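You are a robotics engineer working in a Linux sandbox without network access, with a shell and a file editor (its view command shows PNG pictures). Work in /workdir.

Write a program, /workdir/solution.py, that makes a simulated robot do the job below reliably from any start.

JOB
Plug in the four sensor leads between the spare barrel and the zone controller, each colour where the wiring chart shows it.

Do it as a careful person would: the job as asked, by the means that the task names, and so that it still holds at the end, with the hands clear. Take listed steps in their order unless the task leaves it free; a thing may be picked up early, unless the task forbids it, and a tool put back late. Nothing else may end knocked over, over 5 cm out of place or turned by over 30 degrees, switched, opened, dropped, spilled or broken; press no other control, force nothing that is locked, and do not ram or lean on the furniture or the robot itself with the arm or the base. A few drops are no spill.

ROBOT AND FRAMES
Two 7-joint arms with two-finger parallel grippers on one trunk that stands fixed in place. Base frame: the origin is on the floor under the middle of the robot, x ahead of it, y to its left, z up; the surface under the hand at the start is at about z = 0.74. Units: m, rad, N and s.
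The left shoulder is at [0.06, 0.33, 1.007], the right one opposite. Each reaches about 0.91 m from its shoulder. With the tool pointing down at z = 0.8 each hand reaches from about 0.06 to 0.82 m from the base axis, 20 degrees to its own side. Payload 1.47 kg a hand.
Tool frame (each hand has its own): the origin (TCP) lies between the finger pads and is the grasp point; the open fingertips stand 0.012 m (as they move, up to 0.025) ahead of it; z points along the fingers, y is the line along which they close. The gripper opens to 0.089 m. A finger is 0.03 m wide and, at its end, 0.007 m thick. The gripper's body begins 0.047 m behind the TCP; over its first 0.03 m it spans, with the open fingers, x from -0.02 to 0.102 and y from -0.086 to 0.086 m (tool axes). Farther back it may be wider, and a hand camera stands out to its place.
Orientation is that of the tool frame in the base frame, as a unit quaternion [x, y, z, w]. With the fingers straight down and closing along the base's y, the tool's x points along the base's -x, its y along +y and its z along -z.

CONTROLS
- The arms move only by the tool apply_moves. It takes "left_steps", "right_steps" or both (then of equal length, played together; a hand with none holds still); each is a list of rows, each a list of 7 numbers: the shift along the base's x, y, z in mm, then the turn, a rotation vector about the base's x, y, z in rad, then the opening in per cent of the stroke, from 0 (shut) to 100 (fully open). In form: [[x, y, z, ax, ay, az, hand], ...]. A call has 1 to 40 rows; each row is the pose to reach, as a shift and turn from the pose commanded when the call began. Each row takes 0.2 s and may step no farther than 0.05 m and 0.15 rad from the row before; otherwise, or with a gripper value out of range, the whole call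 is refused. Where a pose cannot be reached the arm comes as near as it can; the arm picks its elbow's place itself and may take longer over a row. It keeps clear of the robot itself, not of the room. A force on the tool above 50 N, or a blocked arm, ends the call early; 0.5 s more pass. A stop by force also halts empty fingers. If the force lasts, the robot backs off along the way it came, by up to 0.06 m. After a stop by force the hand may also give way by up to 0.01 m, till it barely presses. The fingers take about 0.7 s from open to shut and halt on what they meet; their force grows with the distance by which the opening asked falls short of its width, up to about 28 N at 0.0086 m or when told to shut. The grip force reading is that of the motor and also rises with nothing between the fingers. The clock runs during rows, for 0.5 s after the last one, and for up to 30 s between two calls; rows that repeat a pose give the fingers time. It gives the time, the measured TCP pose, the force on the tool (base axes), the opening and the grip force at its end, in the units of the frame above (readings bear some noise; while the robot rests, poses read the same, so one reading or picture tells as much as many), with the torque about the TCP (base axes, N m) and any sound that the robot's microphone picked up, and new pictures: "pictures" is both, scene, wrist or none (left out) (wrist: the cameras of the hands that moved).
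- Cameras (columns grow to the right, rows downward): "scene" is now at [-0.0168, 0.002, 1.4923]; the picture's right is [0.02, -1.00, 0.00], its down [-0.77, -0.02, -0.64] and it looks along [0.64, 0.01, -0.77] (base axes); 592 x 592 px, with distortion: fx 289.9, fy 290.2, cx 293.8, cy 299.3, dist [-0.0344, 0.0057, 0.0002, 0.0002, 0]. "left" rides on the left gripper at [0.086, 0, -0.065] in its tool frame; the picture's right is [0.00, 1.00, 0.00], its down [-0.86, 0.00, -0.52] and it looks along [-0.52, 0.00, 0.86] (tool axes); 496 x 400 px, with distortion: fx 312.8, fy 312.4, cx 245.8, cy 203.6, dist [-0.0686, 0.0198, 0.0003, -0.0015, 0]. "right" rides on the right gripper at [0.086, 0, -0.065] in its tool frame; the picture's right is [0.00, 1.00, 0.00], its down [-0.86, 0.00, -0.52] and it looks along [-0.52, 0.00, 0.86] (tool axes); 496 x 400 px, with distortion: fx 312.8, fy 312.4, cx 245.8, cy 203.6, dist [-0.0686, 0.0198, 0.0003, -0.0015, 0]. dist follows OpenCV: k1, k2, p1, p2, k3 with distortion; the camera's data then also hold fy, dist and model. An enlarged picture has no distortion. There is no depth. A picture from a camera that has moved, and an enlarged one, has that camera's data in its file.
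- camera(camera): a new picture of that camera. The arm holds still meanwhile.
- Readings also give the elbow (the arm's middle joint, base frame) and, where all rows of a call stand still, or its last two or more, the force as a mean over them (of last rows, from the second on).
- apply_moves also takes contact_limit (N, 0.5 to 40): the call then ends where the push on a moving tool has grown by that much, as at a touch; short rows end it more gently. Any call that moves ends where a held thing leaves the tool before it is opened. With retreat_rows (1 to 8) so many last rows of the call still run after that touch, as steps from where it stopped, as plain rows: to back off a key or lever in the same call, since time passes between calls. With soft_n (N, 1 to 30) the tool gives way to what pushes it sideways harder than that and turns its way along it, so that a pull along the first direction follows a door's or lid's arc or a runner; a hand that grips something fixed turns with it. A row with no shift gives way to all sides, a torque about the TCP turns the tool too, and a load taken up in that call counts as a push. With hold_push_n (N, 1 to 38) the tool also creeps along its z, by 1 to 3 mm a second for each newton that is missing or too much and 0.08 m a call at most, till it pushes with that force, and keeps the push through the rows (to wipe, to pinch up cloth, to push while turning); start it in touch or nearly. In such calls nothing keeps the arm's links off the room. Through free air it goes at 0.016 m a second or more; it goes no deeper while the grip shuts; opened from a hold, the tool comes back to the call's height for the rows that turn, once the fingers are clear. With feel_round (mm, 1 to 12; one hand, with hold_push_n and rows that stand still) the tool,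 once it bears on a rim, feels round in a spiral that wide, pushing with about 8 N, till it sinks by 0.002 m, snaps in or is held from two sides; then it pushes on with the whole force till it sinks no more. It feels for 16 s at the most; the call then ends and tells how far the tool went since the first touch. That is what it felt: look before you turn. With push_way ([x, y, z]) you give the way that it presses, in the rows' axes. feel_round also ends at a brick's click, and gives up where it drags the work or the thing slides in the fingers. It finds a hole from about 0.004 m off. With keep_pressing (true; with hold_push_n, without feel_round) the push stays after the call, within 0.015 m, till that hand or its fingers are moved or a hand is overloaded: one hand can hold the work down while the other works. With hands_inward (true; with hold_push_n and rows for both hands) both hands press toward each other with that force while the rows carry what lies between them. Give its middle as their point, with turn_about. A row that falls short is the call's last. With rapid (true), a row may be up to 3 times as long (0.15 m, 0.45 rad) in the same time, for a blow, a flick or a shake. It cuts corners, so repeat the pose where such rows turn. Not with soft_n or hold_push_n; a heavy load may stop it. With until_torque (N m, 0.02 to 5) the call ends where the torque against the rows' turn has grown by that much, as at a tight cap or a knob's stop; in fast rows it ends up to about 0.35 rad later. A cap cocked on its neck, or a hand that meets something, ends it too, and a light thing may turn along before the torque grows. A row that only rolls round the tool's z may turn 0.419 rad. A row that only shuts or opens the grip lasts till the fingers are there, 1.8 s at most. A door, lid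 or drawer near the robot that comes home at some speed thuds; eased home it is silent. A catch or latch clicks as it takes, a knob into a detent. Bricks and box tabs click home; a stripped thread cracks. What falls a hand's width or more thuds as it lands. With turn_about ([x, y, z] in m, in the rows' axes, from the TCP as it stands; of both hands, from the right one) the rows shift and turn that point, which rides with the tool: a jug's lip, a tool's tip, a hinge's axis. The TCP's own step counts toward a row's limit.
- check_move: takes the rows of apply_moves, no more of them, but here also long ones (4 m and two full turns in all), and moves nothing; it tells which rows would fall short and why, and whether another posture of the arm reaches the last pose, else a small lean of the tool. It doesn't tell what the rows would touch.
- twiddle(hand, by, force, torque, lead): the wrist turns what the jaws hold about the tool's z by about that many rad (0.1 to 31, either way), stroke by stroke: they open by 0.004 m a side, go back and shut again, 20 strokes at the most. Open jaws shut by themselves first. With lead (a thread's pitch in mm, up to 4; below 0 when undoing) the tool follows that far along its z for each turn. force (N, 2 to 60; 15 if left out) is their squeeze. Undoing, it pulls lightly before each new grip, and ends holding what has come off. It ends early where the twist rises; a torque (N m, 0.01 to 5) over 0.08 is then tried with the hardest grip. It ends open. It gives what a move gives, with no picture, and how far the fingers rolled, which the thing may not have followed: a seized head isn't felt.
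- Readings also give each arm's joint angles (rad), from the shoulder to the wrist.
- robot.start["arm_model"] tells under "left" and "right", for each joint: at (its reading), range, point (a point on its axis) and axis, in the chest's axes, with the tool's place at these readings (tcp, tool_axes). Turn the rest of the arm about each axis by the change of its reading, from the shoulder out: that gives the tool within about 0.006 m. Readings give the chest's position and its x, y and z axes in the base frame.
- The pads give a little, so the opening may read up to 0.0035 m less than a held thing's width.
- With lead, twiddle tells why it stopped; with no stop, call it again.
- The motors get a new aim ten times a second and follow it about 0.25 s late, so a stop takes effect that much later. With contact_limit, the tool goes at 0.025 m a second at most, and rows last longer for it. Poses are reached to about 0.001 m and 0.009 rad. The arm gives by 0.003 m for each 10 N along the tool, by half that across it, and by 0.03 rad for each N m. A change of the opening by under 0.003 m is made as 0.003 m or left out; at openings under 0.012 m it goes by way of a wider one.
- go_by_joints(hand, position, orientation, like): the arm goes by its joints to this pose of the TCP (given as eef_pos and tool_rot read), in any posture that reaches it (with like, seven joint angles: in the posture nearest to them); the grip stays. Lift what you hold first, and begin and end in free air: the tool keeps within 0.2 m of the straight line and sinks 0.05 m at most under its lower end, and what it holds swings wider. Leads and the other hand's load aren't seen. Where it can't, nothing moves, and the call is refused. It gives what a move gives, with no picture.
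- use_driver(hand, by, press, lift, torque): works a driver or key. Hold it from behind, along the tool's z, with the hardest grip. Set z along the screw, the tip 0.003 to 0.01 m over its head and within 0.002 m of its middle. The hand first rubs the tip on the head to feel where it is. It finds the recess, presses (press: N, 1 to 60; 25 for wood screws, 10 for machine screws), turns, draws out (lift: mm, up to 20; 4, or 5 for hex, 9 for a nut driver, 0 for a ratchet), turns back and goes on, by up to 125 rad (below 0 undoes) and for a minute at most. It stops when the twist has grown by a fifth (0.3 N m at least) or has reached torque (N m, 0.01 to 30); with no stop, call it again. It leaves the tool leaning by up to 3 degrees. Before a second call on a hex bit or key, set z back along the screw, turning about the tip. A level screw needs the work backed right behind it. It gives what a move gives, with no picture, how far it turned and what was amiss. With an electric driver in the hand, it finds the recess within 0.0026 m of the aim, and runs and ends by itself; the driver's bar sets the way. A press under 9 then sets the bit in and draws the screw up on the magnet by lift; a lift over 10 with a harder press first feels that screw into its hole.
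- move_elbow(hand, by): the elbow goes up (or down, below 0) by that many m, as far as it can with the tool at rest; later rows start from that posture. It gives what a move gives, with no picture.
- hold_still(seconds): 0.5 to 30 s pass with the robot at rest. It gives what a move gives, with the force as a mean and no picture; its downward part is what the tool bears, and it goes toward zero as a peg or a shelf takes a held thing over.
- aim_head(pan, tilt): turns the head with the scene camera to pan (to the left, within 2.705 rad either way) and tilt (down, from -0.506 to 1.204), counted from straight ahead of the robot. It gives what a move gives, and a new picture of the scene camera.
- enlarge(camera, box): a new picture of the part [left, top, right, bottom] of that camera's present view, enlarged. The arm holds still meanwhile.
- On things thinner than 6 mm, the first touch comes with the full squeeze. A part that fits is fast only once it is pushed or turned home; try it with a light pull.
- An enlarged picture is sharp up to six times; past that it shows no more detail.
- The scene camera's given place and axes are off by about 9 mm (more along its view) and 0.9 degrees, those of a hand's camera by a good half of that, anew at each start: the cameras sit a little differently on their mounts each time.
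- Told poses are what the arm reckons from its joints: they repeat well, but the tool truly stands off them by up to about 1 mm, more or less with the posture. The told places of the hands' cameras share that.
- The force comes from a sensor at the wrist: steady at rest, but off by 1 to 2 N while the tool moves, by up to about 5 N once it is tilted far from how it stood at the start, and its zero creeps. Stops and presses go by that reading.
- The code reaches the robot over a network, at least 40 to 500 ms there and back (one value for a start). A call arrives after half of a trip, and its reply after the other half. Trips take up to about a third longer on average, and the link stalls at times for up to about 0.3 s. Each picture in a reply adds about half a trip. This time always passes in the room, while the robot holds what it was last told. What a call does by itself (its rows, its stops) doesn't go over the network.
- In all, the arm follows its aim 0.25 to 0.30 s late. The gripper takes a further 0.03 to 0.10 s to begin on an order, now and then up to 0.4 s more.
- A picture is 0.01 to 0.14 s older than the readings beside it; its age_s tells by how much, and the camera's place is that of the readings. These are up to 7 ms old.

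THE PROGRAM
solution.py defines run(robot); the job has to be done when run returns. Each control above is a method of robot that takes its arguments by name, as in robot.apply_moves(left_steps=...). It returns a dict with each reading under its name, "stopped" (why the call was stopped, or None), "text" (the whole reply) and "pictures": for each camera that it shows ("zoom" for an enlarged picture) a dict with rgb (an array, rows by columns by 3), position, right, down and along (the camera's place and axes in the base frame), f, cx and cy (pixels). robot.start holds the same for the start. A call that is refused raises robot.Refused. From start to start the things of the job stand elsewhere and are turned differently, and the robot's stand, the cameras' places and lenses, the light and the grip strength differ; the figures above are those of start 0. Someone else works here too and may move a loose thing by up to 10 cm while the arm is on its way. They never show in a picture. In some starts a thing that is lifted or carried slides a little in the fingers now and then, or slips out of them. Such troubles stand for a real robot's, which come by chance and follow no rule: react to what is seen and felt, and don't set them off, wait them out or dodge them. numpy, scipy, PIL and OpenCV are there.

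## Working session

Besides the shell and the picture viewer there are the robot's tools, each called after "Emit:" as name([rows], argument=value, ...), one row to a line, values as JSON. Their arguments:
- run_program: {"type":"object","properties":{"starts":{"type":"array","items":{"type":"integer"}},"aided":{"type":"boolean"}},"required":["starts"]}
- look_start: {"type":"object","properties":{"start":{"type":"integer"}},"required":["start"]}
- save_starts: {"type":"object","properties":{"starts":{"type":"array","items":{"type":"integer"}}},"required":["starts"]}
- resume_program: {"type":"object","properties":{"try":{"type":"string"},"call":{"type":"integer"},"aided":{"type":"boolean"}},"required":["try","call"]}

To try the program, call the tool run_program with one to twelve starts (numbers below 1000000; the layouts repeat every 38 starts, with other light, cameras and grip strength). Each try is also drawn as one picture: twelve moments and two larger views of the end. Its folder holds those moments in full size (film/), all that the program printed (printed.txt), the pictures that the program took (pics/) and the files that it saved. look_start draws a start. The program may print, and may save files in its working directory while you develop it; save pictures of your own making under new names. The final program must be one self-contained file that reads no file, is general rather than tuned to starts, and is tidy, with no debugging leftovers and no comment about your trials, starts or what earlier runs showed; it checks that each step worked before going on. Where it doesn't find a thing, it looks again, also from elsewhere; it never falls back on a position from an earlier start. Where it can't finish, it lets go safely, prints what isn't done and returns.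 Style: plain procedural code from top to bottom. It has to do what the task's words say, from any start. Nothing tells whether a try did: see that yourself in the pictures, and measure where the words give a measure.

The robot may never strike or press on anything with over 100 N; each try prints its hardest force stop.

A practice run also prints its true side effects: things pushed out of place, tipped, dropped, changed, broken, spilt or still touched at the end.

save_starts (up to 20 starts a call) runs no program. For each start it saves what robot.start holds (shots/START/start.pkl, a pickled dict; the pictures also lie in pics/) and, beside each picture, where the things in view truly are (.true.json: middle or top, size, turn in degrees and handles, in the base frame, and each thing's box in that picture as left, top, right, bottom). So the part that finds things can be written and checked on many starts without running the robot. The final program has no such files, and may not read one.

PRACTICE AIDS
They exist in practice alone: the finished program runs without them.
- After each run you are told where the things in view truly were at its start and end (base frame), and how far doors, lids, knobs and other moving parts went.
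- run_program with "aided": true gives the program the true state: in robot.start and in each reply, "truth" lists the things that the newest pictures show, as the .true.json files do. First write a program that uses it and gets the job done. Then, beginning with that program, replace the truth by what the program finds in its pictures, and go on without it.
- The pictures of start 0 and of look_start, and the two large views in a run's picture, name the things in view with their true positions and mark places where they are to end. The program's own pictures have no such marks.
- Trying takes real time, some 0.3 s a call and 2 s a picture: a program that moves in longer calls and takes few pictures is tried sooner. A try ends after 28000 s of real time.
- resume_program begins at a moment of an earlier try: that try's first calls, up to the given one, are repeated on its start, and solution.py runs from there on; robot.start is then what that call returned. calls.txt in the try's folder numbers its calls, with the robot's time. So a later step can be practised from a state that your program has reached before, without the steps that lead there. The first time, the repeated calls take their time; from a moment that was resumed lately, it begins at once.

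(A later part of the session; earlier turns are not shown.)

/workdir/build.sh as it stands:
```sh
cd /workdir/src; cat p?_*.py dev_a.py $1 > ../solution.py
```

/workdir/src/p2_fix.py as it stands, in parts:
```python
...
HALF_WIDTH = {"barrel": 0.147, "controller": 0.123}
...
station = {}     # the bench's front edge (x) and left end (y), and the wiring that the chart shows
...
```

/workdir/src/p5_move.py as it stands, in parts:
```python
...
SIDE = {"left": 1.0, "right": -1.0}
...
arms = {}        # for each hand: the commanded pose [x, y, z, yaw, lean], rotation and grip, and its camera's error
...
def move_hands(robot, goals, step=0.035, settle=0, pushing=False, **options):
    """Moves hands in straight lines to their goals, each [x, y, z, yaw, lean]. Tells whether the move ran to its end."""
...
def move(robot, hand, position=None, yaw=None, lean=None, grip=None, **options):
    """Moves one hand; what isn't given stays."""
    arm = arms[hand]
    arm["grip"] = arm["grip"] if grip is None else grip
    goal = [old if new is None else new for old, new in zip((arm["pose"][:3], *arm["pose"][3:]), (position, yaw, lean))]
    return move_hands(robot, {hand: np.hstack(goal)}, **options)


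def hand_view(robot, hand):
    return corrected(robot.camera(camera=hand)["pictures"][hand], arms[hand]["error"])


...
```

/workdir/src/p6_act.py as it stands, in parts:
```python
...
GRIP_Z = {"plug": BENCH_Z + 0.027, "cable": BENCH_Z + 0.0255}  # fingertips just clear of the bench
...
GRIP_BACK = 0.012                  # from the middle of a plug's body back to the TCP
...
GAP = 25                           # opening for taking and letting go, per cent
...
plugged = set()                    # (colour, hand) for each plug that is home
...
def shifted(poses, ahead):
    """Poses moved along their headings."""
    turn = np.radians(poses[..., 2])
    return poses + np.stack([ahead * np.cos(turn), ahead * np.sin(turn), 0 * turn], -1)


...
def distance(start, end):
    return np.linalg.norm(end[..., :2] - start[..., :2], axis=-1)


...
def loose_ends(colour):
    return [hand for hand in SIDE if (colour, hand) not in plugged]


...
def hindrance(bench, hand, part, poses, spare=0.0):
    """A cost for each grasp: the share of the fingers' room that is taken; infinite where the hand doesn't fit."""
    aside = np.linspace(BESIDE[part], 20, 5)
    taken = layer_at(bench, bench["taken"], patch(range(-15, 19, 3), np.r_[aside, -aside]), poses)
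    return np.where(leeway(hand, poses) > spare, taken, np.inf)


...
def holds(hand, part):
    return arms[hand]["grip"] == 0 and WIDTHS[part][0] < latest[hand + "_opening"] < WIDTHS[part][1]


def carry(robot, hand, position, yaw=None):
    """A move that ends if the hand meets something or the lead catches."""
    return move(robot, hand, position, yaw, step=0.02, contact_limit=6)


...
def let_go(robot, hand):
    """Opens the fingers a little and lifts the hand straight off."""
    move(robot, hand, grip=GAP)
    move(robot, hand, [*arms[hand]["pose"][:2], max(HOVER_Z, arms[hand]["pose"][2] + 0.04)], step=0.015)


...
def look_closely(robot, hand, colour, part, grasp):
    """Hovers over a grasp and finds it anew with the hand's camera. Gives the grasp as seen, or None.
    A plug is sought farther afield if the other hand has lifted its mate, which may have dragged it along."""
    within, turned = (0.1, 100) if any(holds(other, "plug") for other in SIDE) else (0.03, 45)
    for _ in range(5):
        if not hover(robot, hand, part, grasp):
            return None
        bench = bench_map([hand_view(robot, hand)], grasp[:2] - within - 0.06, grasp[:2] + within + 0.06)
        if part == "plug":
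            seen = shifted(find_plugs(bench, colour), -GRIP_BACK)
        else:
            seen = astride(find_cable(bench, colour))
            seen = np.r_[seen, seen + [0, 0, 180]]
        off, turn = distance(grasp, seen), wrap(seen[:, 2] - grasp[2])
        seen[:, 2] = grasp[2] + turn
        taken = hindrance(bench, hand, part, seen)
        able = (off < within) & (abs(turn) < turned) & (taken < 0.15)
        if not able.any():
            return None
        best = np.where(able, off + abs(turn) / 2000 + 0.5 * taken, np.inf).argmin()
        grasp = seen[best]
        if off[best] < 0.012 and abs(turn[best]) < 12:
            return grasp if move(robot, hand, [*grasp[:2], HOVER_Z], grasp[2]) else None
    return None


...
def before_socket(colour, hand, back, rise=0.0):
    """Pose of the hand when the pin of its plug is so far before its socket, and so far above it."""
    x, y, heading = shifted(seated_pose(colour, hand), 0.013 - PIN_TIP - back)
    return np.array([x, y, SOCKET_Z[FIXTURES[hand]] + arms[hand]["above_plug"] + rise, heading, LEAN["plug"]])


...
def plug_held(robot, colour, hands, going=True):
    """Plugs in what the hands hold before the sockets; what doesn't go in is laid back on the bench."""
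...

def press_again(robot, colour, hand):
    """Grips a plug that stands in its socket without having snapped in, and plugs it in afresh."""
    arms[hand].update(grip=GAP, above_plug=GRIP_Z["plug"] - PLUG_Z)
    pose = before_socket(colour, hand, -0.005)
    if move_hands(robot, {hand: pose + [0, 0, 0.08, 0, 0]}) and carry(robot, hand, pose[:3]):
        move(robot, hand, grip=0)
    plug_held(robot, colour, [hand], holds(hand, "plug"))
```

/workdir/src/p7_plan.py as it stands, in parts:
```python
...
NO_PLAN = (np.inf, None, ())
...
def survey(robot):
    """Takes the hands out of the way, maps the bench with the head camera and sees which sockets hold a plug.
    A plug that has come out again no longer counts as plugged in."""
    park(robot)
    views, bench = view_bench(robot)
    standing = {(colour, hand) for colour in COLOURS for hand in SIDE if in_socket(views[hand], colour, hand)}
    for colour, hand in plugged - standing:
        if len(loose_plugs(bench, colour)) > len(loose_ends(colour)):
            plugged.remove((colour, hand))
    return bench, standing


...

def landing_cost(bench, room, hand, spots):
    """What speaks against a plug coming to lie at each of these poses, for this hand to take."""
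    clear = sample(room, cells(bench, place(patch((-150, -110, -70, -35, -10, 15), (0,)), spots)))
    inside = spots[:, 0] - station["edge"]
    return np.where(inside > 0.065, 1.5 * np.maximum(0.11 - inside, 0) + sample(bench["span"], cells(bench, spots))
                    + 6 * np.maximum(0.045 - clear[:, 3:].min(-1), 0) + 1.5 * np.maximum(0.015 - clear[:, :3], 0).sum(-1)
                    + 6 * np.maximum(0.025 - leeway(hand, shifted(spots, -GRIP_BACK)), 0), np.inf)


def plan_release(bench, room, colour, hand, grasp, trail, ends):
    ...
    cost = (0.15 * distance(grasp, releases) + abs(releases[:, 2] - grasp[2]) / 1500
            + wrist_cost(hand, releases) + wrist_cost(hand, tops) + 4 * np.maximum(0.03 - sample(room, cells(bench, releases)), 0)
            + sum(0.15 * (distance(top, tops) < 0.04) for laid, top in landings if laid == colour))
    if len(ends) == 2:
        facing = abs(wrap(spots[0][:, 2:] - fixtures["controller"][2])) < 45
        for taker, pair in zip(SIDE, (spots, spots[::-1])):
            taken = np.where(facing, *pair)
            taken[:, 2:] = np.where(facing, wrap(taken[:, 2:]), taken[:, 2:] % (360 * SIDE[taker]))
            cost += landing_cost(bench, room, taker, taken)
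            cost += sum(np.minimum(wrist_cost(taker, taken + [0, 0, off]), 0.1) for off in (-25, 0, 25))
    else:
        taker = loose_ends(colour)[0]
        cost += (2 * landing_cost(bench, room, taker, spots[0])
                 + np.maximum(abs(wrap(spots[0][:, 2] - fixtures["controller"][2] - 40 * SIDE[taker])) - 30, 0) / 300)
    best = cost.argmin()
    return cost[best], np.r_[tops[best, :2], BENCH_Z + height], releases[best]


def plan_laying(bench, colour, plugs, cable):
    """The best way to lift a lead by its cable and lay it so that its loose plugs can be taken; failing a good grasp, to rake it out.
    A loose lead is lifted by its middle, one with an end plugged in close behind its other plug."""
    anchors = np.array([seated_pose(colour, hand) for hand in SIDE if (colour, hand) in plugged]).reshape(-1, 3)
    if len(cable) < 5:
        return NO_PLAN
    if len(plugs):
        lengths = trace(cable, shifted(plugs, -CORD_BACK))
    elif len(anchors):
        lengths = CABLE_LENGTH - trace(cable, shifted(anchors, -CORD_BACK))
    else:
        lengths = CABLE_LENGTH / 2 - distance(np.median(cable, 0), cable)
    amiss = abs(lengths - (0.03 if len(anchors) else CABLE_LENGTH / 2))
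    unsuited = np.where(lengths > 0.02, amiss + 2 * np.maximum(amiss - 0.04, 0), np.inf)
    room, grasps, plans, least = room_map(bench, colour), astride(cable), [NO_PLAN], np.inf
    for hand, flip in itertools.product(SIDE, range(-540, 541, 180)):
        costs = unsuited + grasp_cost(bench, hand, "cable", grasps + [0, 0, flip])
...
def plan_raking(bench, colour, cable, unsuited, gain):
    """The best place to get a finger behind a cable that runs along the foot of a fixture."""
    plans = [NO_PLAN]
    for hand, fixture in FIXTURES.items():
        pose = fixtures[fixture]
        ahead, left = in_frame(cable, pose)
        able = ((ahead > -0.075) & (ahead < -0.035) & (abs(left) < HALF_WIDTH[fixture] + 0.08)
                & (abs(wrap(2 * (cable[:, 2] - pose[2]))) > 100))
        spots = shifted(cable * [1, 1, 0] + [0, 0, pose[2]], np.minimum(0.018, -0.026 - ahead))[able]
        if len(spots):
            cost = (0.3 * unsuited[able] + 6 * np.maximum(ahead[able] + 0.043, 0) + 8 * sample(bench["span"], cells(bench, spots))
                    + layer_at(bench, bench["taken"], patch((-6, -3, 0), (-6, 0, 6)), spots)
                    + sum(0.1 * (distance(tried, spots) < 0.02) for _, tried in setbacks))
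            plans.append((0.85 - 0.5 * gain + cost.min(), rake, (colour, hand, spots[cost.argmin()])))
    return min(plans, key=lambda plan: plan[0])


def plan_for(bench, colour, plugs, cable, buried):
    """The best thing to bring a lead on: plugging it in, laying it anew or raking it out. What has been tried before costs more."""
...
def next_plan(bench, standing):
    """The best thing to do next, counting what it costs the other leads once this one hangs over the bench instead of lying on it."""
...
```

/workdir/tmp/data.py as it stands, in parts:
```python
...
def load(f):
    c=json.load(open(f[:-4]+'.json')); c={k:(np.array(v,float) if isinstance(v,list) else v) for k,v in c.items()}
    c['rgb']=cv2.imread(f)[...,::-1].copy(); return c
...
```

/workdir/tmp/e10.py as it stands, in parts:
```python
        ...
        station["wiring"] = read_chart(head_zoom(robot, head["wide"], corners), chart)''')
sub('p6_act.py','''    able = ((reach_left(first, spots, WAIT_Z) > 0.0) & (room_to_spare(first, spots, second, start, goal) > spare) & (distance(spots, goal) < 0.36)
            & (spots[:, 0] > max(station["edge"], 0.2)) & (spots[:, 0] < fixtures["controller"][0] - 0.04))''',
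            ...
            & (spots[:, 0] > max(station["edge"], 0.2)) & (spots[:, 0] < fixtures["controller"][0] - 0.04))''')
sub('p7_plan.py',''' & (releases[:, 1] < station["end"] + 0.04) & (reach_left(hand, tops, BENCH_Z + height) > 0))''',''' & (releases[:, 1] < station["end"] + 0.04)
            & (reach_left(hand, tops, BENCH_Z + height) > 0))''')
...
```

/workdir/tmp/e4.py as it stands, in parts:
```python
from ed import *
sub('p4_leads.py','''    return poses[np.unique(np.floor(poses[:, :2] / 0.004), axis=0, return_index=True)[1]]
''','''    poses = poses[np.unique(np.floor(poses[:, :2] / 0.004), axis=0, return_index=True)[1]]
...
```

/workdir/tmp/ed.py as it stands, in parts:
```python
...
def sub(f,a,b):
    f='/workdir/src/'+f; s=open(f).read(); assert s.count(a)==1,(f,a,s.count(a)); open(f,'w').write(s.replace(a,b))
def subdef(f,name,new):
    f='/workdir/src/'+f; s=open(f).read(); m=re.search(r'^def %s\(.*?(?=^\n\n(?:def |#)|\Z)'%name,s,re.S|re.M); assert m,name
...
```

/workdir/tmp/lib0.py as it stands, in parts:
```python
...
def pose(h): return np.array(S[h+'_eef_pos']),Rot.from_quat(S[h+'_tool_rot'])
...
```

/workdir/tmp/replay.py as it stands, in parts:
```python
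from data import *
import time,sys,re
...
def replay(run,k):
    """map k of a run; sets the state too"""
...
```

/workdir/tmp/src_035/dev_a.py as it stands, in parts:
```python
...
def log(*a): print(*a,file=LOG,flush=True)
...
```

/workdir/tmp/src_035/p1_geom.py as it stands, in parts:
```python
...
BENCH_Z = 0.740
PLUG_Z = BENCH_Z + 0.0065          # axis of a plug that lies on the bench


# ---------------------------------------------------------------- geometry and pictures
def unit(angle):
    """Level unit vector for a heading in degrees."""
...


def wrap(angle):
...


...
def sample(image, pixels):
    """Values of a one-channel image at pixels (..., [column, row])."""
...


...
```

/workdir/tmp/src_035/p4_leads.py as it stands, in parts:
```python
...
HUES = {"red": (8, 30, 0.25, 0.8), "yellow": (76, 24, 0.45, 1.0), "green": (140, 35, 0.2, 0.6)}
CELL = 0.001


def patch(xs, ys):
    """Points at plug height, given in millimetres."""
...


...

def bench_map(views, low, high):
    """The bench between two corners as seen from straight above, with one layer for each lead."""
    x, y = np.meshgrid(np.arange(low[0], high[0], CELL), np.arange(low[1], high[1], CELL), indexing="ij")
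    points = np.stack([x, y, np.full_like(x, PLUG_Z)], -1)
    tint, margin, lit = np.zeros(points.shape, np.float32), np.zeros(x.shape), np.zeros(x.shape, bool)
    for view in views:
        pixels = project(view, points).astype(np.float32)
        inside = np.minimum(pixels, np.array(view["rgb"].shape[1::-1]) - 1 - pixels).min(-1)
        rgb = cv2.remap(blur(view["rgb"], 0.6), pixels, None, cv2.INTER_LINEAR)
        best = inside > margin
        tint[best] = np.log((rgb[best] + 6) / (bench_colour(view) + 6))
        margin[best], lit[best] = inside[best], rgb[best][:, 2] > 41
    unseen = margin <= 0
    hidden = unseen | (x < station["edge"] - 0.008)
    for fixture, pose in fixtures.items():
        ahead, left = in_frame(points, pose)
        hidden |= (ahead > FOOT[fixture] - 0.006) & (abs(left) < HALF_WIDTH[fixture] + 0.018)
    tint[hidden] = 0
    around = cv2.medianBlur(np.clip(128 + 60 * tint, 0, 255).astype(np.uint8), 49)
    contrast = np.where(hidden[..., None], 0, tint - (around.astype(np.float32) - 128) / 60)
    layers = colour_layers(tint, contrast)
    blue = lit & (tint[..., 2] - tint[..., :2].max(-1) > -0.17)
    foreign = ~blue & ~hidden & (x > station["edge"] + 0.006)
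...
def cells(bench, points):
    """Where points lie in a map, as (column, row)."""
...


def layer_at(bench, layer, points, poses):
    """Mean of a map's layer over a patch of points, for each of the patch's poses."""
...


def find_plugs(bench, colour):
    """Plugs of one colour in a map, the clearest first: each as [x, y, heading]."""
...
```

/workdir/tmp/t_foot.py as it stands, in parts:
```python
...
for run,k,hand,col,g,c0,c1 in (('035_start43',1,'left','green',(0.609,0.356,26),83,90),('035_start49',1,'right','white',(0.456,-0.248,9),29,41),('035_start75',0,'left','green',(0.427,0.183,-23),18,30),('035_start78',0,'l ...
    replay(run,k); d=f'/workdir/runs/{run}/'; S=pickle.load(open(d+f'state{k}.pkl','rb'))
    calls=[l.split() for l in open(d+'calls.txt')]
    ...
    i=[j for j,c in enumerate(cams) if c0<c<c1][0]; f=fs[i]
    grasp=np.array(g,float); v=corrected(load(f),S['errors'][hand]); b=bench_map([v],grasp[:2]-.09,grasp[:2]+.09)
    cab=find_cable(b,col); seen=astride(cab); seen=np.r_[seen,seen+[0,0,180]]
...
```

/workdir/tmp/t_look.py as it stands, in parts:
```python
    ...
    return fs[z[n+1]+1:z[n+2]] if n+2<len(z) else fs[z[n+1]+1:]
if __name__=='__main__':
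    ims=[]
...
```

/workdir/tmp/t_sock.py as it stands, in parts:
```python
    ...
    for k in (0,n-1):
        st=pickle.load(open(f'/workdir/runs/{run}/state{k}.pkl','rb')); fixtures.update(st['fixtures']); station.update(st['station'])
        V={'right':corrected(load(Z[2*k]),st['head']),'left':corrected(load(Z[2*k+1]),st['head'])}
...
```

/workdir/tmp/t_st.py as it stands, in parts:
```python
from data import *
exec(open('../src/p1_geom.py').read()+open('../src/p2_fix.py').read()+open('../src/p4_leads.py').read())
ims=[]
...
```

View /workdir/tmp/vfoot.png

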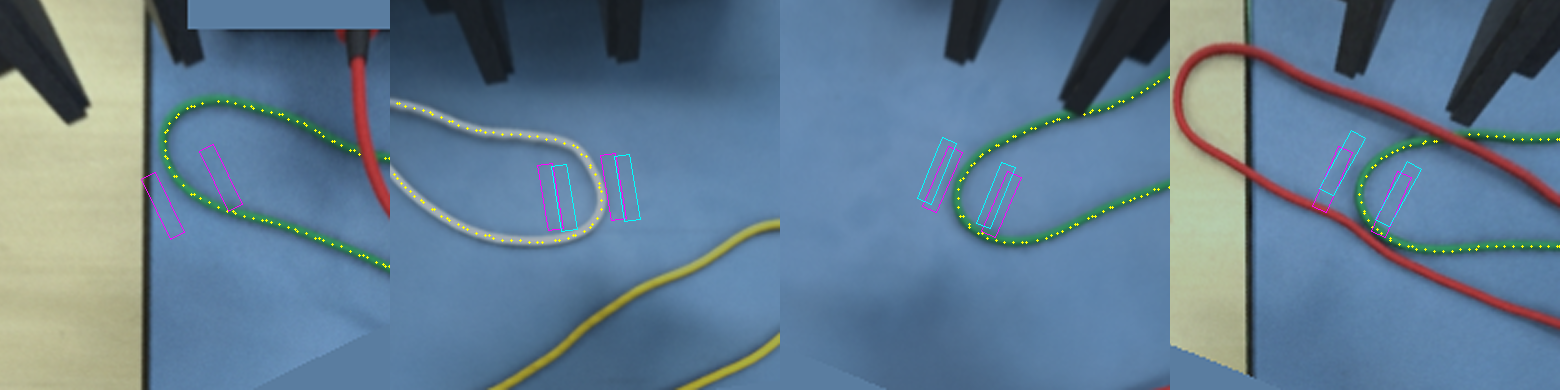

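```bash
cd /workdir/tmp; cat > e11.py <<'E'
from ed import *
sub('p1_geom.py','''PLUG_Z = BENCH_Z + 0.0065          # axis of a plug that lies on the bench
''','''PLUG_Z = BENCH_Z + 0.0065          # axis of a plug that lies on the bench
CABLE_Z = BENCH_Z + 0.0025         # and of a cable
''')
sub('p4_leads.py','''CELL = 0.001
''','''PALE = ("yellow", "white")         # these don't stand out on the wooden table beside the bench
CELL = 0.001
''')
sub('p4_leads.py','def bench_map(views, low, high):','def bench_map(views, low, high, height=PLUG_Z):')
sub('p4_leads.py','np.full_like(x, PLUG_Z)','np.full_like(x, height)')
sub('p4_leads.py','''    hidden = unseen | (x < station["edge"] - 0.008)
''','''    behind_shoulders = np.hypot(x - 0.1, abs(y) - 0.51) < 0.125
    hidden = unseen | behind_shoulders | (x < station["edge"] - 0.008)
''')
sub('p6_act.py','patch(range(-15, 19, 3), np.r_[aside, -aside])','patch(range(-18, 19, 3), np.r_[aside, -aside])')
sub('p6_act.py','''        bench = bench_map([hand_view(robot, hand)], grasp[:2] - within - 0.06, grasp[:2] + within + 0.06)
        if part == "plug":
            seen = shifted(find_plugs(bench, colour), -GRIP_BACK)
        else:
''','''        view, low, high = hand_view(robot, hand), grasp[:2] - within - 0.06, grasp[:2] + within + 0.06
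        if part == "plug":
            bench = bench_map([view], low, high)
            seen = shifted(find_plugs(bench, colour), -GRIP_BACK)
        else:
            bench = bench_map([view], low, high, CABLE_Z)
''')
sub('p7_plan.py','''def landing_cost(bench, room, hand, spots):''','''def landing_cost(bench, room, colour, hand, spots):''')
sub('p7_plan.py','''    inside = spots[:, 0] - station["edge"]
''','''    inside = spots[:, 0] - station["edge"]
    if colour in PALE:
        inside = np.minimum(inside, station["end"] + 0.025 - spots[:, 1])
''')
sub('p7_plan.py','landing_cost(bench, room, taker, taken)','landing_cost(bench, room, colour, taker, taken)')
sub('p7_plan.py','landing_cost(bench, room, taker, spots[0])','landing_cost(bench, room, colour, taker, spots[0])')
sub('p7_plan.py','''        return NO_PLAN
    if len(plugs):
''','''        return NO_PLAN
    plugs = plugs[distance(plugs[:, None], cable).min(1) < 0.1]
    if len(plugs):
''')
sub('p7_plan.py','''        able = ((ahead > -0.075) & (ahead < -0.035) & (abs(left) < HALF_WIDTH[fixture] + 0.08)
                & (abs(wrap(2 * (cable[:, 2] - pose[2]))) > 100))
        spots = shifted(cable * [1, 1, 0] + [0, 0, pose[2]], np.minimum(0.018, -0.026 - ahead))[able]
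        if len(spots):
            cost = (0.3 * unsuited[able] + 6 * np.maximum(ahead[able] + 0.043, 0) + 8 * sample(bench["span"], cells(bench, spots))
                    + layer_at(bench, bench["taken"], patch((-6, -3, 0), (-6, 0, 6)), spots)
                    + sum(0.1 * (distance(tried, spots) < 0.02) for _, tried in setbacks))
            plans.append((0.85 - 0.5 * gain + cost.min(), rake, (colour, hand, spots[cost.argmin()])))
''','''        spots = shifted(cable * [1, 1, 0] + [0, 0, pose[2]], np.minimum(0.018, -0.026 - ahead))
        span = sample(bench["span"], cells(bench, spots))
        able = ((ahead > -0.075) & (ahead < -0.035) & (abs(left) < HALF_WIDTH[fixture] + 0.08) & (span < 0.35)
                & (abs(wrap(2 * (cable[:, 2] - pose[2]))) > 100))
        if able.any():
            cost = (0.3 * unsuited + 6 * np.maximum(ahead + 0.043, 0) + 8 * span
                    + layer_at(bench, bench["taken"], patch((-6, -3, 0), (-6, 0, 6)), spots)
                    + sum(0.1 * (distance(tried, spots) < 0.02) for _, tried in setbacks))[able]
            plans.append((0.85 - 0.5 * gain + cost.min(), rake, (colour, hand, spots[able][cost.argmin()])))
''')
E
python e11.py; sed -i 's/grasp\[:2\]+.09)$/grasp[:2]+.09,CABLE_Z)/' t_foot.py; python t_foot.py | cut -c1-150; cat > t_cmp.py <<'E'
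from replay import *
from multiprocessing import Pool
def one(run):
    out=[]
    for l in open(f'/workdir/runs/{run}/log.txt'):
        m=re.match(r'(\d+) call (\d+) (\w\w) ([\d.]+) (.*)',l)
        if not m or int(m[1])>11: continue
        k=int(m[1]); S=pickle.load(open(f'/workdir/runs/{run}/state{k}.pkl','rb')); b=replay(run,k)
        c,a,A=next_plan(b,S['standing']); tag=A[0][0]+a.__name__[0].upper() if a else None
        if tag!=m[3] or abs(c-float(m[4]))>.15: out.append(f"{run} {k} {m[3]} {m[4]} -> {tag} {c:.2f} "+(' '.join(str(np.round(x,2)) for x in A[2:] if isinstance(x,np.ndarray)) if a else ''))
    return out
if __name__=='__main__':
    for o in Pool(3).imap(one,[os.path.basename(d) for d in sorted(glob.glob('/workdir/runs/'+sys.argv[1]+'_*'))]):
        for l in o: print(l,flush=True)
E
nproc; timeout 560 python t_cmp.py 035
```

```text
035_start43 110_left.png 71 15 [inf inf inf inf inf inf inf inf inf inf inf inf inf inf inf] [-0.009 -0.009 -0.011 -0.012 -0.012 -0.013 -0.013 -0.013 
 -0.01  -0.009 -0.012 -0.013 -0.012]
035_start49 041_right.png 71 11 [0.05 0.05 0.03 0.01 0.01 0.01 0.01 0.01 0.04 0.04 0.04] [0.06  0.053 0.049 0.042 0.039 0.034 0.025 0.024 0.062 0.063 
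035_start75 026_left.png 70 14 [0.05 0.04 0.05 0.05 0.05 0.04 0.01 0.01 0.   0.   0.   0.   0.   0.  ] [0.092 0.09  0.088 0.081 0.082 0.075 0.064 0.06
 0.041 0.042]
035_start78 026_left.png 58 12 [0.15 0.11 0.11 0.07 0.09 0.03 0.05 0.06 0.03 0.1  0.09 0.08] [0.106 0.105 0.101 0.095 0.096 0.078 0.084 0.069 0.072 0.
2
035_start43 4 gL 2.64 -> yC 2.68 
035_start45 8 rC 3.39 -> yC 2.08 
035_start45 10 wR 4.31 -> wL 1.88 [3.6000e-01 1.1000e-01 1.1508e+02] [0.38 0.12 1.15] [0.29 0.23 1.12] [ 3.8000e-01 -1.0000e-01  1.9508e+02]
035_start45 11 wR 8.23 -> wL 1.91 [  0.35   0.13 100.04] [0.37 0.14 1.15] [0.31 0.24 1.12] [ 3.7000e-01 -9.0000e-02  1.9004e+02]
035_start49 2 wL 2.44 -> gC 2.44 
035_start55 0 wL 2.62 -> gL 2.70 [ 0.27  0.35 74.02] [0.32 0.26 1.14] [ 0.31 -0.19  1.11] [  0.45   0.1  -25.98]
035_start66 3 gL 1.62 -> rL 1.70 [ 0.45  0.29 97.9 ] [0.44 0.2  1.15] [ 0.45 -0.04  1.12] [  0.52   0.29 167.9 ]
```

View /workdir/tmp/vfoot.png

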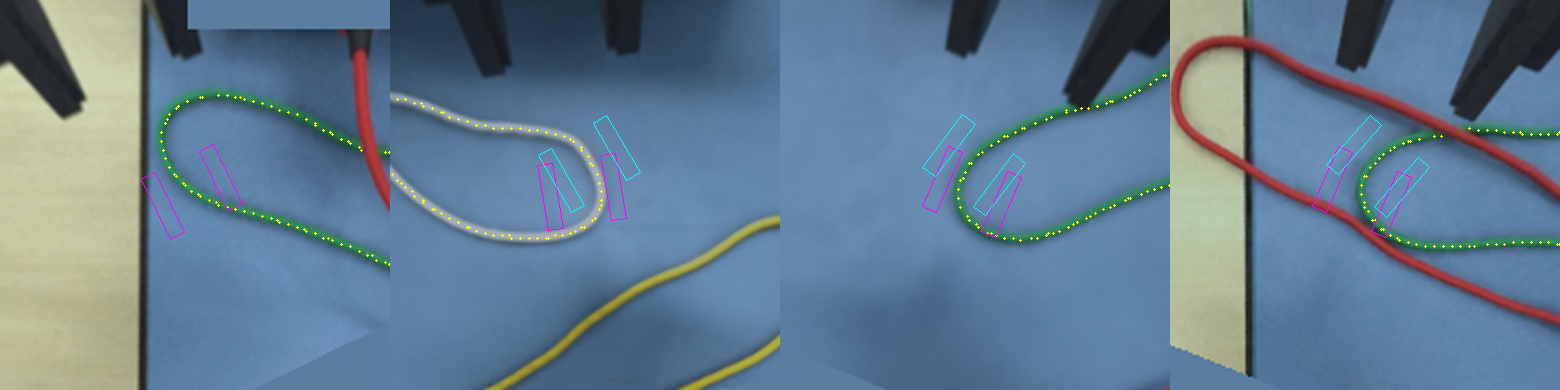

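```bash
cd /workdir/tmp; grep -E "call|STOP|reach" ../runs/035_start60/log.txt | cut -c1-120 | sed -n '1,30p' | grep -A5 " wL"; tail -1 ../runs/035_start60/log.txt | cut -c1-140; python - <<'E'
from replay import *
for k in (6,7):
    b=replay('035_start45',k); print(k,next_plan(b,set(plugged)))
E
timeout 500 python t_cmp.py 033
```

```text
4 call 202 wL 1.30 right (0.546 -0.415 -143) (0.472 0.078 1) (0.396 -0.250 -193)
    208 r cont3 [0.552, -0.4192, 0.7652] -152 0 -0 o 0.0225  STOP row 10
5 call 227 wC 0.99 right(0.424 -0.003 -275) left(0.491 -0.078 86) (0.334 -0.138 -275)
6 call 302 yC 0.91 left(0.418 -0.074 115) right(0.379 -0.094 -245) (0.523 -0.059 115)
    348 r cont3 [0.62, -0.1101, 0.7982] -0 -6 -0 o 0.0128  STOP row 12
7 call 370 END []
{'barrel': array([ 0.66  ,  0.1425, -0.25  ]), 'controller': array([ 0.658 , -0.1985, -0.5   ])} {'edge': np.float64(0.332), 'end': np.float
6 (np.float64(2.0450425290641583), <function lay_anew at 0x7f00089b5260>, ('white', 'right', array([ 0.37271772, -0.37607472, -8.68533325]), array([ 0.36523063, -0.28084483,  1.13198583]), array([0.33431408, 0.18457072, 1.10198583]), array([ 0.44771772, -0.10607472, 21.31466675])))
7 (np.float64(2.094475706993527), <function lay_anew at 0x7f00089b5260>, ('white', 'left', array([ 0.41630005, -0.12961669, 12.75500488]), array([ 0.3895    , -0.03377002,  1.13273689]), array([0.36225317, 0.25040281, 1.10273689]), array([ 0.43130005, -0.05461669, 12.75500488])))
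033_start56 6 wL 1.44 -> wL 1.62 [  0.52  -0.45 -64.52] [ 0.44 -0.4   1.15] [ 0.35 -0.4   1.12] [  0.49  -0.09 -24.52]
033_start56 7 wL 1.70 -> wR 1.65 [ 0.53 -0.4  -0.5 ]
033_start56 8 wL 1.88 -> wR 1.65 [ 0.53 -0.4  -0.5 ]
033_start56 10 wL 2.01 -> wL 2.53 [   0.46   -0.36 -105.06] [ 0.44 -0.35  1.15] [ 0.39 -0.36  1.12] [  0.48  -0.03 -15.06]
033_start56 11 wL 2.23 -> wL 2.73 [   0.46   -0.36 -104.84] [ 0.44 -0.35  1.15] [ 0.39 -0.35  1.12] [  0.48  -0.02 -14.84]
033_start57 0 gL 1.69 -> rC 1.67 
033_start58 5 wL 1.64 -> wR 1.63 [ 0.51 -0.45  0.5 ]
033_start61 0 gC 1.89 -> yL 1.90 [   0.29   -0.48 -140.5 ] [ 0.28 -0.37  1.14] [ 0.29 -0.02  1.11] [   0.29   -0.34 -180.5 ]
033_start61 1 yL 1.83 -> wL 1.92 [   0.34   -0.43 -110.25] [ 0.36 -0.34  1.15] [0.34 0.18 1.12] [ 2.8000e-01 -1.5000e-01 -1.9025e+02]
033_start63 4 yC 2.04 -> yC 2.21 
033_start63 5 yC 2.39 -> yL 2.46 [  0.56  -0.22 -24.48] [ 0.52 -0.14  1.14] [0.44 0.08 1.11] [ 0.53 -0.23 15.52]
033_start70 0 rC 1.89 -> gL 2.01 [ 0.45  0.32 75.62] [0.5  0.24 1.14] [ 0.49 -0.06  1.11] [  0.57   0.25 -14.38]
033_start70 2 wL 1.54 -> gL 1.62 [  0.45   0.3  293.05] [0.5  0.22 1.12] [0.46 0.02 1.09] [  0.39   0.31 193.05]
033_start73 0 wL 2.36 -> yL 2.37 [   0.32   -0.35 -266.39] [ 0.33 -0.26  1.15] [0.41 0.13 1.12] [   0.37   -0.21 -186.39]
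```

```bash
cd /workdir; cat > src/dev_e.py <<'E'
MOST_STEPS=4
_connect=connect
ONCE=[]
def connect(robot,colour,grasps):
    _connect(robot,colour,grasps)
    if not ONCE and not loose_ends(colour):
        ONCE.append(1); plugged.difference_update({(colour,h) for h in SIDE})
    elif ONCE: raise SystemExit
_pa=press_again
def press_again(robot,colour,hand):
    _pa(robot,colour,hand); log('  after press_again',sorted(plugged))
MOST_STEPS=3
E
./build.sh dev_e.py; python -c "import solution"
```

```text
(no output)
```

Emit:
run_program(starts=[74,66])

```text
start 74: the program ran to its end; ended at 283 s after 135 calls; force stops 0; side effects: none; picture: runs/036_start74/film.png
truly, at the start (base frame, m): red sensor lead middle [0.341, 0.146, 0.736]; red sensor plug middle [0.372, 0.0, 0.746], turned -157.0 degrees; red sensor plug middle [0.412, 0.017, 0.746], turned -157.0 degrees; yellow sensor lead middle [0.456, -0.37, 0.743]; yellow sensor plug middle [0.374, -0.244, 0.746], turned -160.0 degrees; yellow sensor plug middle [0.412, -0.23, 0.746], turned 22.0 degrees; green sensor lead middle [0.595, 0.178, 0.743]; green sensor plug middle [0.54, 0.039, 0.746], turned 154.0 degrees; green sensor plug middle [0.583, 0.029, 0.746], turned 8.0 degrees; white sensor lead middle [0.506, -0.24, 0.743]; white sensor plug middle [0.516, -0.091, 0.746], turned 163.0 degrees; white sensor plug middle [0.559, -0.101, 0.746], turned 8.0 degrees
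truly, at the end (base frame, m): red sensor lead middle [0.341, 0.146, 0.736]; red sensor plug middle [0.372, 0.0, 0.746], turned -157.0 degrees; red sensor plug middle [0.412, 0.017, 0.746], turned -157.0 degrees; yellow sensor lead middle [0.464, -0.366, 0.743]; yellow sensor plug middle [0.374, -0.244, 0.747], turned -163.0 degrees; yellow sensor plug middle [0.416, -0.23, 0.747], turned -146.0 degrees; green sensor lead middle [0.595, 0.178, 0.743]; green sensor plug middle [0.54, 0.039, 0.746], turned 154.0 degrees; green sensor plug middle [0.583, 0.029, 0.746], turned 8.0 degrees; white sensor lead middle [0.539, -0.141, 0.761]; white sensor plug middle [0.648, -0.276, 0.778], turned 84.0 degrees; white sensor plug middle [0.648, -0.006, 0.802], turned 87.0 degrees; red scrap tray middle [0.475, -0.532, 0.755], turned -90.0 degrees; brass die middle [0.51, -0.717, 0.848], turned -90.0 degrees; red tape gun middle [0.539, 0.562, 0.769], turned 5.0 degrees; knurled die nut middle [0.51, -0.717, 0.811], turned -90.0 degrees
Not done: the red lead isn't plugged into socket 1 of the barrel.
Not done: the red lead isn't plugged into socket B of the controller.
Not done: the yellow lead isn't plugged into socket 2 of the barrel.
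Not done: the yellow lead isn't plugged into socket A of the controller.
Not done: the green lead isn't plugged into socket 3 of the barrel.
Not done: the green lead isn't plugged into socket D of the controller.
Not done: the white lead isn't plugged into socket C of the controller.
1 wC x wP x (plug) wP wL 282.0

start 66: the program ran to its end; ended at 214 s after 115 calls; force stops 0; side effects: none; picture: runs/036_start66/film.png
truly, at the start (base frame, m): red sensor lead middle [0.43, 0.199, 0.743]; red sensor plug middle [0.413, 0.05, 0.746], turned 123.0 degrees; red sensor plug middle [0.457, 0.052, 0.746], turned 179.0 degrees; yellow sensor lead middle [0.415, -0.193, 0.743]; yellow sensor plug middle [0.365, -0.052, 0.746], turned -172.0 degrees; yellow sensor plug middle [0.408, -0.044, 0.746], turned -173.0 degrees; green sensor lead middle [0.627, 0.118, 0.743]; green sensor plug middle [0.612, -0.03, 0.746], turned 171.0 degrees; green sensor plug middle [0.656, -0.028, 0.746], turned 24.0 degrees; white sensor lead middle [0.582, -0.168, 0.743]; white sensor plug middle [0.481, -0.06, 0.746], turned -150.0 degrees; white sensor plug middle [0.515, -0.033, 0.746], turned -166.0 degrees; red scrap tray middle [0.475, -0.482, 0.755], turned -90.0 degrees
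truly, at the end (base frame, m): red sensor lead middle [0.43, 0.199, 0.743]; red sensor plug middle [0.413, 0.05, 0.746], turned 123.0 degrees; red sensor plug middle [0.457, 0.052, 0.746], turned 179.0 degrees; yellow sensor lead middle [0.415, -0.193, 0.743]; yellow sensor plug middle [0.365, -0.052, 0.746], turned -172.0 degrees; yellow sensor plug middle [0.408, -0.044, 0.746], turned -173.0 degrees; green sensor lead middle [0.627, 0.118, 0.743]; green sensor plug middle [0.612, -0.03, 0.746], turned 171.0 degrees; green sensor plug middle [0.656, -0.028, 0.746], turned 24.0 degrees; white sensor lead middle [0.536, -0.088, 0.763]; white sensor plug middle [0.648, -0.226, 0.778], turned 84.0 degrees; white sensor plug middle [0.645, 0.045, 0.802], turned 92.0 degrees; red scrap tray middle [0.475, -0.482, 0.755], turned -90.0 degrees; brass die middle [0.51, -0.667, 0.848], turned -90.0 degrees; knurled die nut middle [0.51, -0.667, 0.811], turned -90.0 degrees; red tape gun middle [0.539, 0.612, 0.769], turned 5.0 degrees
Not done: the red lead isn't plugged into socket 1 of the barrel.
Not done: the red lead isn't plugged into socket B of the controller.
Not done: the yellow lead isn't plugged into socket 2 of the barrel.
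Not done: the yellow lead isn't plugged into socket A of the controller.
Not done: the green lead isn't plugged into socket 3 of the barrel.
Not done: the green lead isn't plugged into socket D of the controller.
Not done: the white lead isn't plugged into socket 4 of the barrel.
Not done: the white lead isn't plugged into socket C of the controller.
0 wC wP x (plug) wP x (plug) wL 213.7
```

```bash
cd /workdir; for s in 74 66; do echo == $s; sed -n '/^1 call/,$p' runs/036_start$s/log.txt | cut -c1-190 | head -32; done
```

```text
== 74
1 call 99 wP 0.00 left
    102 l  [0.6267, -0.0041, 0.8227] -0 -6 -0 o 0.0129 
    103 l  [0.6199, -0.0036, 0.8242] 0 -8 -1 o 0.0129 
  press 104 l False -0/1 | yz 0.5,1.6 0.5,1.6 0.5,1.6
    106 l  [0.6024, -0.0031, 0.8254] 0 -5 0 o 0.0  stopped in row 6 (left hand): the held thing left the tool; the commanded pose is now the measured one
  FAILED plug_in
  after press_again []
2 call 112 wP 0.00 left
    115 l  [0.6263, -0.0044, 0.8216] 0 -6 -0 o 0.0129 
    116 l  [0.6099, -0.0042, 0.8213] 0 -6 0 o 0.0129  heard: pop
    117 l cont3 [0.6181, -0.0045, 0.822] 0 -6 0 o 0.0129  STOP row 9 
  press 117 l True 0/4 2/5 3/4 4/7 5/10 6/12 7/14 9/12 10/12* 11/17 11/21 11/-0 | yz -0.4,-0.5 -0.9,-0.4 -0.7,-0.6
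  after press_again [('white', 'left')]
3 call 135 wL 1.63 right (0.613 -0.286 -6) (0.599 -0.262 1) (0.478 -0.226 -16)
{'barrel': array([0.661, 0.095, 0.25 ]), 'controller': array([ 0.6605, -0.2475,  0.25  ])} {'edge': np.float64(0.33649999999999997), 'end': np.float64(0.271), 'wiring': {'red': {'barrel': 0,
== 66
1 call 88 wP 0.00 left
    91 l  [0.6243, 0.044, 0.8221] -1 -6 -0 o 0.0128 
    92 l  [0.6187, 0.0451, 0.8232] -0 -7 -1 o 0.0128 
  press 93 l False 0/13 -0/2 | yz 0.9,0.7 1.0,0.6 1.0,0.6
    96 l  [0.6009, 0.045, 0.8225] -0 -5 0 o 0.0027 
  FAILED plug_in
  after press_again []
2 call 102 wP 0.00 left
    105 l  [0.6252, 0.0438, 0.823] -1 -6 -0 o 0.0128 
    106 l  [0.6181, 0.0449, 0.8235] -0 -7 -1 o 0.0128 
  press 107 l False -0/-0 | yz 1.0,1.2 1.0,1.2 1.0,1.2
    109 l  [0.6001, 0.0447, 0.8227] -0 -5 0 o 0.0027 
  FAILED plug_in
  after press_again []
3 call 115 wL 2.15 right (0.520 -0.092 -93) (0.521 -0.227 1) (0.535 0.073 -3)
{'barrel': array([ 0.6595,  0.1425, -0.5   ]), 'controller': array([ 0.6595, -0.198 , -0.5   ])} {'edge': np.float64(0.32949999999999996), 'end': np.float64(0.3285), 'wiring': {'red': {'barr
```

```bash
cd /workdir/tmp; cat > e12.py <<'E'
from ed import *
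subdef('p6_act.py','press_again','''
def press_again(robot, colour, hand):
    """Grips a plug that stands in its socket but wasn't heard to snap in.
    If it holds against a light pull it is pressed home, else it is plugged in afresh."""
    arms[hand].update(grip=GAP, above_plug=GRIP_Z["plug"] - PLUG_Z)
    pose = before_socket(colour, hand, -0.008)
    if move_hands(robot, {hand: pose + [0, 0, 0.08, 0, 0]}) and carry(robot, hand, pose[:3]):
        move(robot, hand, grip=0)
    if holds(hand, "plug") and not move(robot, hand, pose[:3] - 0.008 * unit(pose[3]), step=0.0004, contact_limit=7):
        move(robot, hand, pose[:3] + 0.012 * unit(pose[3]), step=0.0005, contact_limit=22)
        plugged.add((colour, hand))
        let_go(robot, hand)
    else:
        plug_held(robot, colour, [hand], holds(hand, "plug"))
''')
E
python e12.py; cd ..; tail -22 src/p6_act.py | head -8; ./build.sh dev_e.py; python -c "import solution"
```

```text
        return
    for second in rest:
        if not take(robot, second, colour, "plug", grasps[second]):
            park(robot, [second])
            lay_down(robot, first, "plug", arms[first]["taken_at"])
            return
    plug_held(robot, colour, grasps, bring_to_sockets(robot, colour, grasps))
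```

Emit:
run_program(starts=[66])

```text
start 66: the program ran to its end; ended at 208 s after 108 calls; force stops 0; side effects: none; picture: runs/037_start66/film.png
truly, at the start (base frame, m): red sensor lead middle [0.43, 0.199, 0.743]; red sensor plug middle [0.413, 0.05, 0.746], turned 123.0 degrees; red sensor plug middle [0.457, 0.052, 0.746], turned 179.0 degrees; yellow sensor lead middle [0.415, -0.193, 0.743]; yellow sensor plug middle [0.365, -0.052, 0.746], turned -172.0 degrees; yellow sensor plug middle [0.408, -0.044, 0.746], turned -173.0 degrees; green sensor lead middle [0.627, 0.118, 0.743]; green sensor plug middle [0.612, -0.03, 0.746], turned 171.0 degrees; green sensor plug middle [0.656, -0.028, 0.746], turned 24.0 degrees; white sensor lead middle [0.582, -0.168, 0.743]; white sensor plug middle [0.481, -0.06, 0.746], turned -150.0 degrees; white sensor plug middle [0.515, -0.033, 0.746], turned -166.0 degrees; red scrap tray middle [0.475, -0.482, 0.755], turned -90.0 degrees
truly, at the end (base frame, m): red sensor lead middle [0.43, 0.199, 0.743]; red sensor plug middle [0.413, 0.05, 0.746], turned 123.0 degrees; red sensor plug middle [0.457, 0.052, 0.746], turned 179.0 degrees; yellow sensor lead middle [0.415, -0.193, 0.743]; yellow sensor plug middle [0.365, -0.052, 0.746], turned -172.0 degrees; yellow sensor plug middle [0.408, -0.044, 0.746], turned -173.0 degrees; green sensor lead middle [0.627, 0.118, 0.743]; green sensor plug middle [0.612, -0.03, 0.746], turned 171.0 degrees; green sensor plug middle [0.656, -0.028, 0.746], turned 24.0 degrees; white sensor lead middle [0.53, -0.09, 0.766]; white sensor plug middle [0.648, -0.226, 0.778], turned 69.0 degrees; white sensor plug middle [0.648, 0.044,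 0.802], turned 88.0 degrees; red scrap tray middle [0.475, -0.482, 0.755], turned -90.0 degrees; brass die middle [0.51, -0.667, 0.848], turned -90.0 degrees; knurled die nut middle [0.51, -0.667, 0.811], turned -90.0 degrees; red tape gun middle [0.539, 0.612, 0.769], turned 5.0 degrees
Not done: the red lead isn't plugged into socket 1 of the barrel.
Not done: the red lead isn't plugged into socket B of the controller.
Not done: the yellow lead isn't plugged into socket 2 of the barrel.
Not done: the yellow lead isn't plugged into socket A of the controller.
Not done: the green lead isn't plugged into socket 3 of the barrel.
Not done: the green lead isn't plugged into socket D of the controller.
2 wC wP wP gR 207.9
```

```bash
cd /workdir; sed -n '/^1 call/,$p' runs/037_start66/log.txt | cut -c1-190 | head -24
```

```text
1 call 86 wP 0.00 left
    89 l  [0.6282, 0.0434, 0.8217] 0 -6 -0 o 0.0128 
    90 l cont7 [0.6281, 0.0435, 0.8218] 0 -6 -0 o 0.0128  STOP row 12
    91 l cont22 [0.6289, 0.0431, 0.8212] 0 -5 -0 o 0.0128  STOP row 22
  after press_again [('white', 'left')]
2 call 97 wP 0.00 right
    100 r  [0.6268, -0.2255, 0.7985] -0 -6 0 o 0.0128 
    101 r cont7 [0.6267, -0.2255, 0.7983] -0 -6 0 o 0.0128  STOP row 10
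    102 r cont22 [0.6293, -0.2253, 0.7971] 0 -5 -1 o 0.0128  STOP row 25
  after press_again [('white', 'left'), ('white', 'right')]
3 call 108 gR 1.52 left (0.622 0.225 0)
{'barrel': array([0.6595, 0.1415, 0.    ]), 'controller': array([ 0.659 , -0.1975, -0.5   ])} {'edge': np.float64(0.329), 'end': np.float64(0.3275), 'wiring': {'red': {'barrel': 0, 'controll
```

```bash
cd /workdir; cp -r src tmp/src_038; ./build.sh; python -c "import solution"
```

```text
(no output)
```

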